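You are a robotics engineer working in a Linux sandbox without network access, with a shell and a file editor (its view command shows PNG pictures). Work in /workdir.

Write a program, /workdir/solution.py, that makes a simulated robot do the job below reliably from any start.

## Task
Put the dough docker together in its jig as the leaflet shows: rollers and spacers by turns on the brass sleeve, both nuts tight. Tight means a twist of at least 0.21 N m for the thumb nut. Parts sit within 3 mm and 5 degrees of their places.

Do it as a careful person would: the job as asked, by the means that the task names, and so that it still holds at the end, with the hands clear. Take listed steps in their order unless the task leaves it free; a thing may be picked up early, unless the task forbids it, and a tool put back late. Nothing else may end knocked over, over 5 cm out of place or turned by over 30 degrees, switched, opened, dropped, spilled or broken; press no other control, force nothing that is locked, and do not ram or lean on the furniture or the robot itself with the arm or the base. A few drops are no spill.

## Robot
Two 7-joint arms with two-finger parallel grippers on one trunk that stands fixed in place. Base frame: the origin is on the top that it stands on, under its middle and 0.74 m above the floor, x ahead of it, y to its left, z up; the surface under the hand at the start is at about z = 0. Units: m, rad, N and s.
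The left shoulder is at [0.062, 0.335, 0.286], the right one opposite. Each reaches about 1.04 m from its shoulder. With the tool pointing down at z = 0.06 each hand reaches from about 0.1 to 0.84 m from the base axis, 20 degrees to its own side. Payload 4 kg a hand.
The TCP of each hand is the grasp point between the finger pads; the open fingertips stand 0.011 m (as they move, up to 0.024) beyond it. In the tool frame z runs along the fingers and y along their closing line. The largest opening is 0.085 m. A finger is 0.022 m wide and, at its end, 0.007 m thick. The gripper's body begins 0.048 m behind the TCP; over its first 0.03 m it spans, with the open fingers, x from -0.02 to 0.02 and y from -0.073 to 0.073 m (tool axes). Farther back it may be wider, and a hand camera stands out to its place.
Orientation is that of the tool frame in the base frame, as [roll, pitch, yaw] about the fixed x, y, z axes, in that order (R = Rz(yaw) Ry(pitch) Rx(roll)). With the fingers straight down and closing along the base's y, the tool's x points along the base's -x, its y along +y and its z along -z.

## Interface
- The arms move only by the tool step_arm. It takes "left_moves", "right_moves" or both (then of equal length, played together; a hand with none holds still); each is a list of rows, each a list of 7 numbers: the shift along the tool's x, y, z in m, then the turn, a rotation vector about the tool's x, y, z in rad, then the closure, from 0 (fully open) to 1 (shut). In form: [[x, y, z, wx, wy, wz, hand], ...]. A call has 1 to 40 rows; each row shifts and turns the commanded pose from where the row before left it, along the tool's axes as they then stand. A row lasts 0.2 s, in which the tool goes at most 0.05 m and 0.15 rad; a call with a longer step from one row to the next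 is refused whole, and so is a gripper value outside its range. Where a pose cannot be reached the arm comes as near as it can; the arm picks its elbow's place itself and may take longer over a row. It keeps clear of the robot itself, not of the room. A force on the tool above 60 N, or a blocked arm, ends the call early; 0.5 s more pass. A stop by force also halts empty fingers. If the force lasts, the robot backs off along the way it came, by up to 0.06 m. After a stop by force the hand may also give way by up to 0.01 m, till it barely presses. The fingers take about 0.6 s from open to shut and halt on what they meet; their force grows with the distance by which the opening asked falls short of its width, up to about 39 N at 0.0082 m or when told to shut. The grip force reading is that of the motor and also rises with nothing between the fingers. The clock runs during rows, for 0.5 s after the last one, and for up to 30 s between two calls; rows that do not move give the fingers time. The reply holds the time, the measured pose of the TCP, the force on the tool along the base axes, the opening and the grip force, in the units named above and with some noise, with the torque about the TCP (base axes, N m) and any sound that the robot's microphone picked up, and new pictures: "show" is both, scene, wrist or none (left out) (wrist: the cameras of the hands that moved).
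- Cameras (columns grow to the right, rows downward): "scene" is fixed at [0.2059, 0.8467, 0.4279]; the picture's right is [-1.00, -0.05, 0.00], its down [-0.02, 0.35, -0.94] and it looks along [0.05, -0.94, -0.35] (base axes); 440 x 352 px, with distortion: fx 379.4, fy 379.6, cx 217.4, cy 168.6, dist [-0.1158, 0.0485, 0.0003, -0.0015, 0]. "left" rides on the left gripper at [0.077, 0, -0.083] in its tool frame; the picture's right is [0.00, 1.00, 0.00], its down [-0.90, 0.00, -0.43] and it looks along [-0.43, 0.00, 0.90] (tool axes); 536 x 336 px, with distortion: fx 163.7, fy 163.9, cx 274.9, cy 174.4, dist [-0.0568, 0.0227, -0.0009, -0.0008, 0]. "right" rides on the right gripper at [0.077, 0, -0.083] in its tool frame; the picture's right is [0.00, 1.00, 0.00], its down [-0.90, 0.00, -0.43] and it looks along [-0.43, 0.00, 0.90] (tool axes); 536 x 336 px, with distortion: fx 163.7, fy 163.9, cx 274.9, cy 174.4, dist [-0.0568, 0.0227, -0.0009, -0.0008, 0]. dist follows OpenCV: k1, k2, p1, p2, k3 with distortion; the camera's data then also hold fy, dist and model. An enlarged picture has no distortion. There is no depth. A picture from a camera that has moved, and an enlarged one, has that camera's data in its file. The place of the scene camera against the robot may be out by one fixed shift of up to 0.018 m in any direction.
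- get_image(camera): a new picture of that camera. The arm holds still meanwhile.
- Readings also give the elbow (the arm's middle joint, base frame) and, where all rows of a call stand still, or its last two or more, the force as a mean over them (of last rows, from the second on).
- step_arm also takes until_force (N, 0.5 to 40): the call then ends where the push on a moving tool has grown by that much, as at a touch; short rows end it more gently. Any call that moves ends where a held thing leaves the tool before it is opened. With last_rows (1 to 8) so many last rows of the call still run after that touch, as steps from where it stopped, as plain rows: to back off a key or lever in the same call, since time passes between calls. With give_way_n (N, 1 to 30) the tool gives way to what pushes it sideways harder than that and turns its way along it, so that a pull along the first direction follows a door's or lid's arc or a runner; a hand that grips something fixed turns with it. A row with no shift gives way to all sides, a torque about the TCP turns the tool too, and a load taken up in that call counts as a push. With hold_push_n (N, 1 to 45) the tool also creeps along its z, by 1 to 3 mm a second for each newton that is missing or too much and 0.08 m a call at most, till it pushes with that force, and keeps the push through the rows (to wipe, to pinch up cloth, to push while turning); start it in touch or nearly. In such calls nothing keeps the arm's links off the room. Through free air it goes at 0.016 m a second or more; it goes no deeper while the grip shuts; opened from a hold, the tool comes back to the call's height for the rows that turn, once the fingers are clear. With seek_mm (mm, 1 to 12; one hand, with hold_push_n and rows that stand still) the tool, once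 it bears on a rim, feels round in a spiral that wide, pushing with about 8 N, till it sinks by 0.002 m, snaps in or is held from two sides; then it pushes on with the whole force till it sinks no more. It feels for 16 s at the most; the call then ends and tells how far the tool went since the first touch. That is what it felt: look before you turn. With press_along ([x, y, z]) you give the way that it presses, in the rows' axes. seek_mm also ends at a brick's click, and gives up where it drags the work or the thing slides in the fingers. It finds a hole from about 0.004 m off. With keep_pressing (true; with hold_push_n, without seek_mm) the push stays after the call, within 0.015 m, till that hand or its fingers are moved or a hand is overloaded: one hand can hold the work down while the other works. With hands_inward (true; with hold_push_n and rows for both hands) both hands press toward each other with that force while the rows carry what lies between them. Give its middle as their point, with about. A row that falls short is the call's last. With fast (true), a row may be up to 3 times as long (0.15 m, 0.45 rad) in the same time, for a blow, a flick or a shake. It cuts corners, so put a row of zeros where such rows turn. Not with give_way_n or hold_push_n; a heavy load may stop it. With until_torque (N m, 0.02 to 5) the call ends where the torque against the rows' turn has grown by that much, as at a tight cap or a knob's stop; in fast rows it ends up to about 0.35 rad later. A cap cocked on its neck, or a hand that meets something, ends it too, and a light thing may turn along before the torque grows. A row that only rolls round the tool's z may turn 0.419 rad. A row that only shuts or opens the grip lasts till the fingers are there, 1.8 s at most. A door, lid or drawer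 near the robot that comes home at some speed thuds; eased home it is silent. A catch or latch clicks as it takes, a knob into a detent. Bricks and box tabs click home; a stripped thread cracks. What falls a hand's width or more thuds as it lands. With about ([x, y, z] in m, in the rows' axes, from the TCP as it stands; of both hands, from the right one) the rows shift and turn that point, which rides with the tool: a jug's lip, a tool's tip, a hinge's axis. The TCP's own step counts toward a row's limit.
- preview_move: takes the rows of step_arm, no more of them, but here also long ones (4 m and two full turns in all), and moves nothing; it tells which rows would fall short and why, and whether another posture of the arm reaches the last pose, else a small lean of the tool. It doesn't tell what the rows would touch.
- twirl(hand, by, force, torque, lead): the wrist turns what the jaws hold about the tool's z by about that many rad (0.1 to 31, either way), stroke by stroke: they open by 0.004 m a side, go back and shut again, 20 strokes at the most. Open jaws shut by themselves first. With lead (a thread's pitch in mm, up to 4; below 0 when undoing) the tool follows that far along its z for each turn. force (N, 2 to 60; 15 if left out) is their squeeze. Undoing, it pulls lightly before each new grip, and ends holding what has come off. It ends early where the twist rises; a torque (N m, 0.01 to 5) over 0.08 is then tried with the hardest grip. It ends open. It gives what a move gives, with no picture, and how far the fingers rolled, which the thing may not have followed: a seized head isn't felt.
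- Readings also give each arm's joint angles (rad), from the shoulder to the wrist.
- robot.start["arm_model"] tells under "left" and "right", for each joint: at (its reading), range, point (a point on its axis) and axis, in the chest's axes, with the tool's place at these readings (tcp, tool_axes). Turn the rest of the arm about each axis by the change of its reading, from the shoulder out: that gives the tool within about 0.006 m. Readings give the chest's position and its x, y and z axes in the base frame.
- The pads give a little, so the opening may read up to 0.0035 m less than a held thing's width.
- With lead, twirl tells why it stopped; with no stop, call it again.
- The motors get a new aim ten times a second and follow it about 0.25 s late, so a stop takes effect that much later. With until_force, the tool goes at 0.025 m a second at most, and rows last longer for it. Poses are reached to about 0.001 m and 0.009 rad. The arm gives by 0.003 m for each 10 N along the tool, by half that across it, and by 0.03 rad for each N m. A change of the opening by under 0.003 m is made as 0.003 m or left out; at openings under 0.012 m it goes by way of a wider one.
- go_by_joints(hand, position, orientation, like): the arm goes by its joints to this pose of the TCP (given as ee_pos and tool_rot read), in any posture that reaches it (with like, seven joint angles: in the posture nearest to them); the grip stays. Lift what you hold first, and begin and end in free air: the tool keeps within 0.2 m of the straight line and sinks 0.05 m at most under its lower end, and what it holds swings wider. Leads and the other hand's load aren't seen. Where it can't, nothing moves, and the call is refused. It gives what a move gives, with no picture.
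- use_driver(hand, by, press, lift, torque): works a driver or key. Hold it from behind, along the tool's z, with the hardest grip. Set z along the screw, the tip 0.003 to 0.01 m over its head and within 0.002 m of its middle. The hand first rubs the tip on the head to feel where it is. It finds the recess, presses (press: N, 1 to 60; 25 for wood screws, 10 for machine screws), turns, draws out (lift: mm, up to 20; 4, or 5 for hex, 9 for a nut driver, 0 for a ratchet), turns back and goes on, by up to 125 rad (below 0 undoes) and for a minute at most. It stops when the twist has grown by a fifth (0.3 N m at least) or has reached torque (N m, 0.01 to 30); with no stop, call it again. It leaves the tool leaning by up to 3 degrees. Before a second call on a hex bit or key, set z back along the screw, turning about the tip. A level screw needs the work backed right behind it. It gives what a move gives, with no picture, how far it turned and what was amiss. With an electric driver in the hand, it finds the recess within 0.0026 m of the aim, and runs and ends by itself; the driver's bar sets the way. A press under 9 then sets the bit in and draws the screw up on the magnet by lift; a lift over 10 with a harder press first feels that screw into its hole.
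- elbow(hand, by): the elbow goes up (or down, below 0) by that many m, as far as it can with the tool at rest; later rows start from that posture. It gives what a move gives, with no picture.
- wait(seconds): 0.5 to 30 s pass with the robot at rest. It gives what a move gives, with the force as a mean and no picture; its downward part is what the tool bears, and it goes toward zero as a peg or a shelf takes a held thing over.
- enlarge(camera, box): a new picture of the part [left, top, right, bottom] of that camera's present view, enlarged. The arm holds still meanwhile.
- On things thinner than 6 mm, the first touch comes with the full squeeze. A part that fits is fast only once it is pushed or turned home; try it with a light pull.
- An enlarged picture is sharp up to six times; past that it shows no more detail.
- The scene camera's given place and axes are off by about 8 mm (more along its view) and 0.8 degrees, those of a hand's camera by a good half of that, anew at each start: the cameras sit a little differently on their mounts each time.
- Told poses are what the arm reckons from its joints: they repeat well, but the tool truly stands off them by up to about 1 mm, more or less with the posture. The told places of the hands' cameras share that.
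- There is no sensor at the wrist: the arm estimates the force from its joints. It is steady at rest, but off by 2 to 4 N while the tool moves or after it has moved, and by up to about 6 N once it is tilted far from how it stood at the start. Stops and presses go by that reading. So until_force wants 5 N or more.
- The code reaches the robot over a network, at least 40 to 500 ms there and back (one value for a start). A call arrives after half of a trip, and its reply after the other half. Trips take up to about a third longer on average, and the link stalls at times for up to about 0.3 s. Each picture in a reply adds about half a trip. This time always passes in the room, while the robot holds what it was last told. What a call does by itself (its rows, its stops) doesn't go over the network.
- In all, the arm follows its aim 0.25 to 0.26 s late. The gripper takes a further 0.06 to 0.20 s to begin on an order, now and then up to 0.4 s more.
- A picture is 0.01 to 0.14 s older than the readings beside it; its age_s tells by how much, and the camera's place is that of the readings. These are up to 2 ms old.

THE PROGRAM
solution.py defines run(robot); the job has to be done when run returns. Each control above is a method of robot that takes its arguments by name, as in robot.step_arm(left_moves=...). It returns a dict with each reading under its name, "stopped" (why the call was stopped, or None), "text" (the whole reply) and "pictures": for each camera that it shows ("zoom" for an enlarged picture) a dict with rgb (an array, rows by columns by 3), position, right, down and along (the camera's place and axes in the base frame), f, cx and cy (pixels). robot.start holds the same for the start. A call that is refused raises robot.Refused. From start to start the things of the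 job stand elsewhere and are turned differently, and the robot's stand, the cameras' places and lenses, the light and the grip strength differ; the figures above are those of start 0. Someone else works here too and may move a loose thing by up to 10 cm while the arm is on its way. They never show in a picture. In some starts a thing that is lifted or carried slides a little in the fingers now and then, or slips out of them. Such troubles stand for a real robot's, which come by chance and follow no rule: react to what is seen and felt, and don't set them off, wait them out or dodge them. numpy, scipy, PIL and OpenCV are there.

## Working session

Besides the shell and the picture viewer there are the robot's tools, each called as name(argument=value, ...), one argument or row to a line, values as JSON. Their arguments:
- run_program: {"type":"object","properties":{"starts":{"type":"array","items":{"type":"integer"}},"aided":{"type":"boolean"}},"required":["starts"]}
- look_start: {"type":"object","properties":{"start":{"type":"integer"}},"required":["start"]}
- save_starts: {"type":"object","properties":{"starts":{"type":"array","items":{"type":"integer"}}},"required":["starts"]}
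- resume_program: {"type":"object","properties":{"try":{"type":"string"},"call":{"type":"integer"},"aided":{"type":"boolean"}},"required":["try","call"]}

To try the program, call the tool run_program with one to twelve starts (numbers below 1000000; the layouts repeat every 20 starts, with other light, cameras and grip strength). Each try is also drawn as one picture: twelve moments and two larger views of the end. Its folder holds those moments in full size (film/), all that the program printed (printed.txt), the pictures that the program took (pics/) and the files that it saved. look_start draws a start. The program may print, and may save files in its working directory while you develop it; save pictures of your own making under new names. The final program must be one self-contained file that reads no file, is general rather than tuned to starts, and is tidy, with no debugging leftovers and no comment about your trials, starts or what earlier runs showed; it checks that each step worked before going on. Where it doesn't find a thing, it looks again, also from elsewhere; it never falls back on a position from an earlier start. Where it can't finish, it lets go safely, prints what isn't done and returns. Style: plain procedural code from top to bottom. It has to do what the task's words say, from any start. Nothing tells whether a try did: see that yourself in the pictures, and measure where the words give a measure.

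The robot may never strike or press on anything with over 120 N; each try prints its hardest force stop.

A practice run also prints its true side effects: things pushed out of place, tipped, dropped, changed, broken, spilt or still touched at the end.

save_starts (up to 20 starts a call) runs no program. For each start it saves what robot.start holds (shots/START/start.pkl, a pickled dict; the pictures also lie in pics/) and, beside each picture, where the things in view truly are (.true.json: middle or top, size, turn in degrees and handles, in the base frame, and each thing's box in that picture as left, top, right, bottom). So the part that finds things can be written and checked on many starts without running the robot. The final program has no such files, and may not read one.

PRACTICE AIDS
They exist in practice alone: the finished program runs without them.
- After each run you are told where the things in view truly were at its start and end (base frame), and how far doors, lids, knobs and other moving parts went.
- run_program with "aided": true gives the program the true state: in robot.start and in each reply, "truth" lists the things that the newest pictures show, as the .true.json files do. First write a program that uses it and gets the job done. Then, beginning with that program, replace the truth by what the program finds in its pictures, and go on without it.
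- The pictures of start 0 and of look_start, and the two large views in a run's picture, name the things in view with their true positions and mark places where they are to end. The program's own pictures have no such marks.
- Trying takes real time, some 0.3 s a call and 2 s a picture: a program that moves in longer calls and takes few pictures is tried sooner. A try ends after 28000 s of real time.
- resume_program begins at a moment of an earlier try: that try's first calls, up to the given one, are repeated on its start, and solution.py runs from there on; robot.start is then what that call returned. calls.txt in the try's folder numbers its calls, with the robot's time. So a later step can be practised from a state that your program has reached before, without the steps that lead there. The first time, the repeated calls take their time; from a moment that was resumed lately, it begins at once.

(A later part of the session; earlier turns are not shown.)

View /workdir/runs/061_start287/film.png

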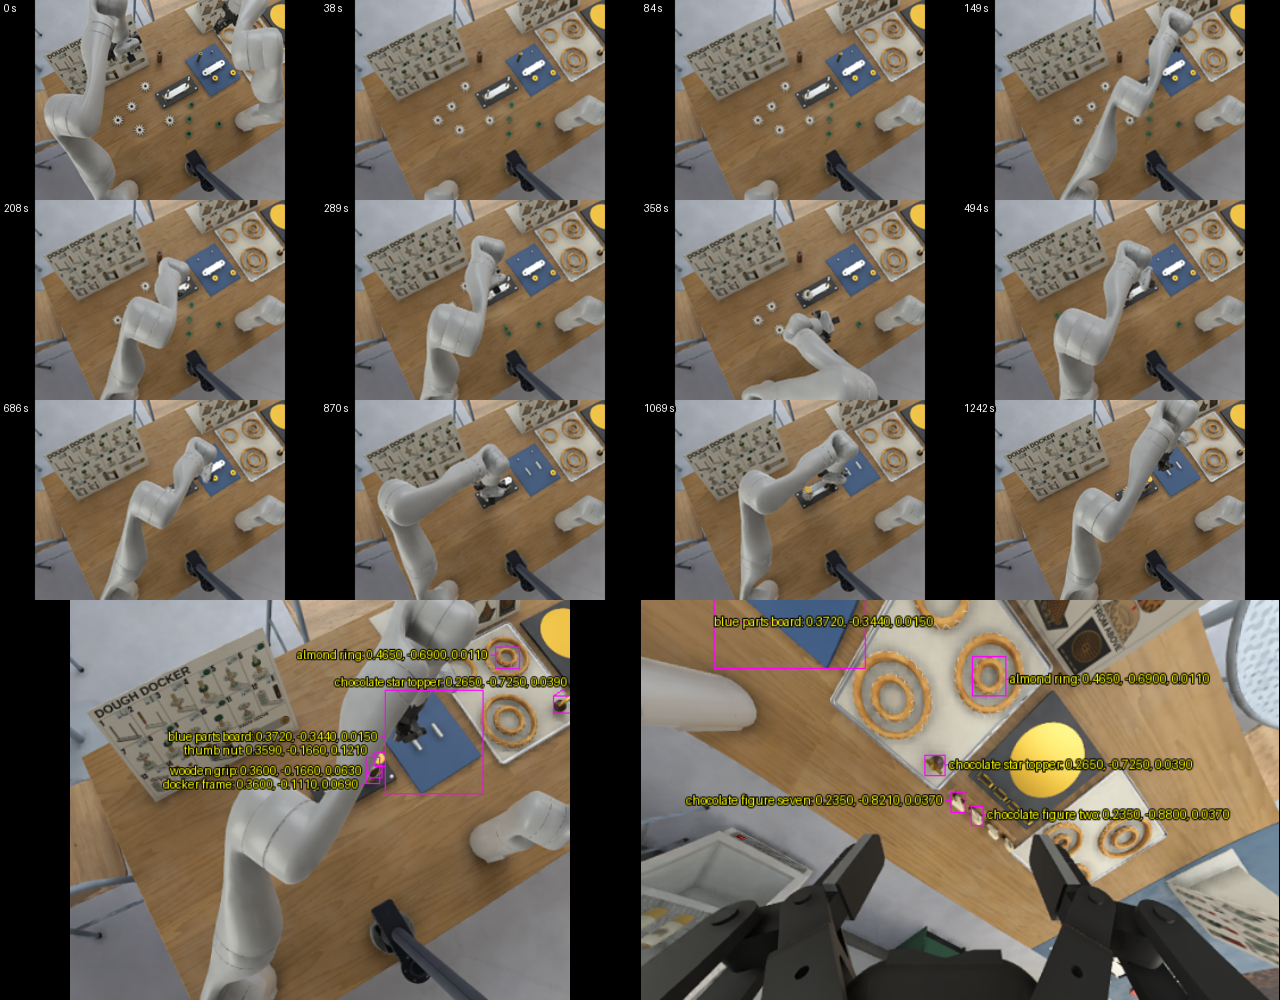

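```bash
cd /workdir && f=""; for d in runs/061_*; do f="$f $(ls $d/pics/*.png | sort -V | tail -1)"; done; echo $f | tr ' ' '\n'; python3 mont.py _end061.png 4 0.6 $f; python3 - <<'P'
from PIL import Image
print(Image.open('/workdir/_end061.png').size)
# frame yaw, roller turns from the lowest up (true end values of batch 061)
T={280:(-91,[150,-45,-60,165,-90]),281:(-89,[-179,135,-89,48,-178]),284:(46,[137,123,137,92,-73]),285:(-90,[-63,-49,-91,133,178]),
286:(-89,[-177,-15,151,137,-177]),287:(-91,[-1,-105,-150,75,-60]),290:(-91,[-30,-76,90,45,150]),293:(-91,[-91,-47,-60,75,119]),
294:(-91,[-62,11,-32,-78,-93]),295:(0,[1,-45,90,135,150]),297:(-91,[-2,-42,-60,-45,-149]),298:(-91,[-151,-137,149,104,0])}
for s,(y,r) in T.items():
    print(s,[int((a-y-15*(i%2)+15)%30-15) for i,a in enumerate(r)])
P
grep -n "def \|SNUG\|TIGHT" src/7_job.py src/1_head.py | head -50
```

```text
runs/061_start280/pics/655_zoom.png
runs/061_start281/pics/622_zoom.png
runs/061_start284/pics/613_zoom.png
runs/061_start285/pics/638_zoom.png
runs/061_start286/pics/637_zoom.png
runs/061_start287/pics/664_zoom.png
runs/061_start290/pics/647_zoom.png
runs/061_start293/pics/718_zoom.png
runs/061_start294/pics/607_zoom.png
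runs/061_start295/pics/601_zoom.png
runs/061_start297/pics/639_zoom.png
runs/061_start298/pics/627_zoom.png
(1284, 597)
280 [1, 1, 1, 1, 1]
281 [0, -1, 0, 2, 1]
284 [1, 2, 1, 1, 1]
285 [-3, -4, -1, -2, -2]
286 [2, -1, 0, 1, 2]
287 [0, 1, 1, 1, 1]
290 [1, 0, 1, 1, 1]
293 [0, -1, 1, 1, 0]
294 [-1, -3, -1, -2, -2]
295 [1, 0, 0, 0, 0]
297 [-1, 4, 1, 1, 2]
298 [0, -1, 0, 0, 1]
src/7_job.py:3:def begin(robot):
src/7_job.py:19:def leaflet():
src/7_job.py:29:def feel_down(hand, pose, guarded, force):
src/7_job.py:35:def grasp(way, part):
src/7_job.py:56:def slide_clear(part):
src/7_job.py:68:def take(step):
src/7_job.py:112:def let_go(hand):
src/7_job.py:119:def bottom_of_held(hand):
src/7_job.py:123:def threaded(hand, step):
src/7_job.py:128:def feel_for_bore(hand):
src/7_job.py:136:def jiggle(hand):
src/7_job.py:143:def lower_onto_post(hand, step):
src/7_job.py:178:def set_down(hand):
src/7_job.py:192:def press_down(hand, step):
src/7_job.py:205:def turn_roller(step):
src/7_job.py:223:def turn_nut(hand, place, angle, torque):
src/7_job.py:232:def screw_on(hand, step, above):
src/7_job.py:240:        if turn_nut(hand, on_jig(step.x, height), 12.0, SNUG) or S.now["stopped"]:
src/7_job.py:243:    reached = [turn_nut(hand, on_jig(step.x, home), 1.6, TIGHT) for _ in range(2)]
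src/7_job.py:244:    tight = any(reached) or turn_nut(hand, on_jig(step.x, home), 1.6, SNUG)
src/7_job.py:250:def put_on(step):
src/7_job.py:272:def do_step(step):
src/7_job.py:293:def run(robot):
src/1_head.py:36:THREAD_PITCH_MM, SNUG, TIGHT = 1.25, 0.26, 0.42
src/1_head.py:69:def unit(v):
src/1_head.py:73:def apart(a, b):
src/1_head.py:77:def rot(vector):
src/1_head.py:81:def turn_between(R0, R1):
src/1_head.py:86:def swing(a, b):
src/1_head.py:92:def heading(v):
src/1_head.py:96:def bearing(angle):
src/1_head.py:100:def wrapped(angle, period=2 * np.pi):
src/1_head.py:104:def at_height(p, z):
src/1_head.py:108:def grid(step, *reaches):
src/1_head.py:114:def thing(kind, p, R=np.eye(3)):
src/1_head.py:118:def upright(part):
src/1_head.py:122:def underside(kind):
src/1_head.py:127:def resting_height(kind, R):
src/1_head.py:133:def changed(part, by):
src/1_head.py:138:def turned_over(part):
src/1_head.py:142:def ends_of(part):
src/1_head.py:147:def in_base(held, pose):
src/1_head.py:151:def on_jig(x, z):
```

View /workdir/_end061.png

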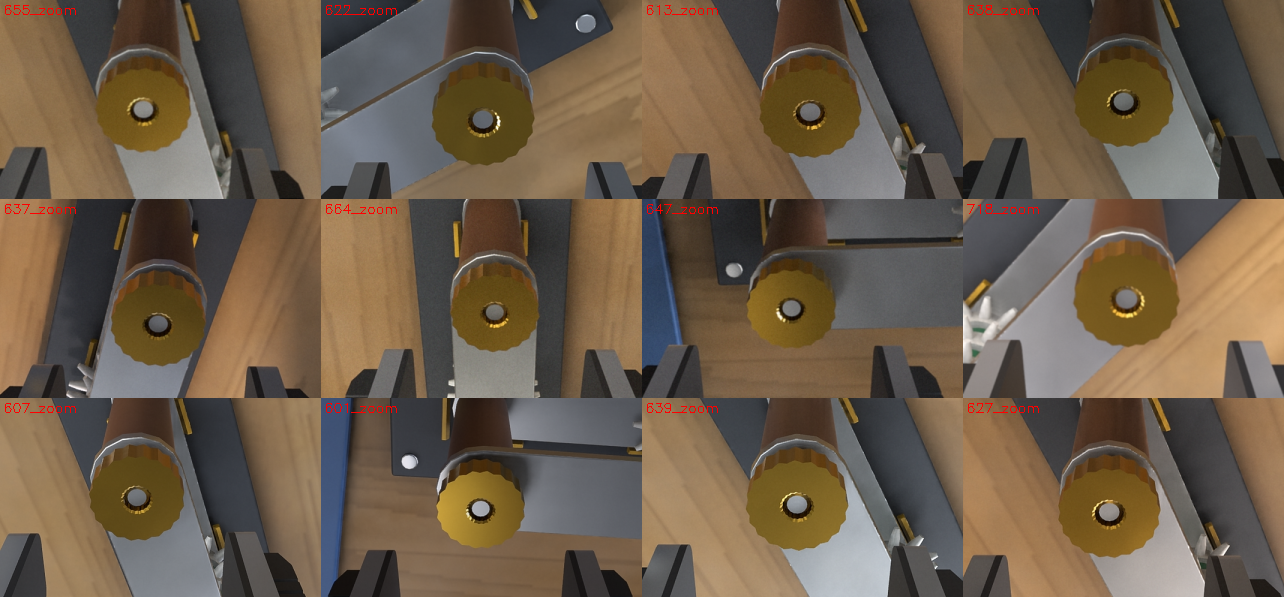

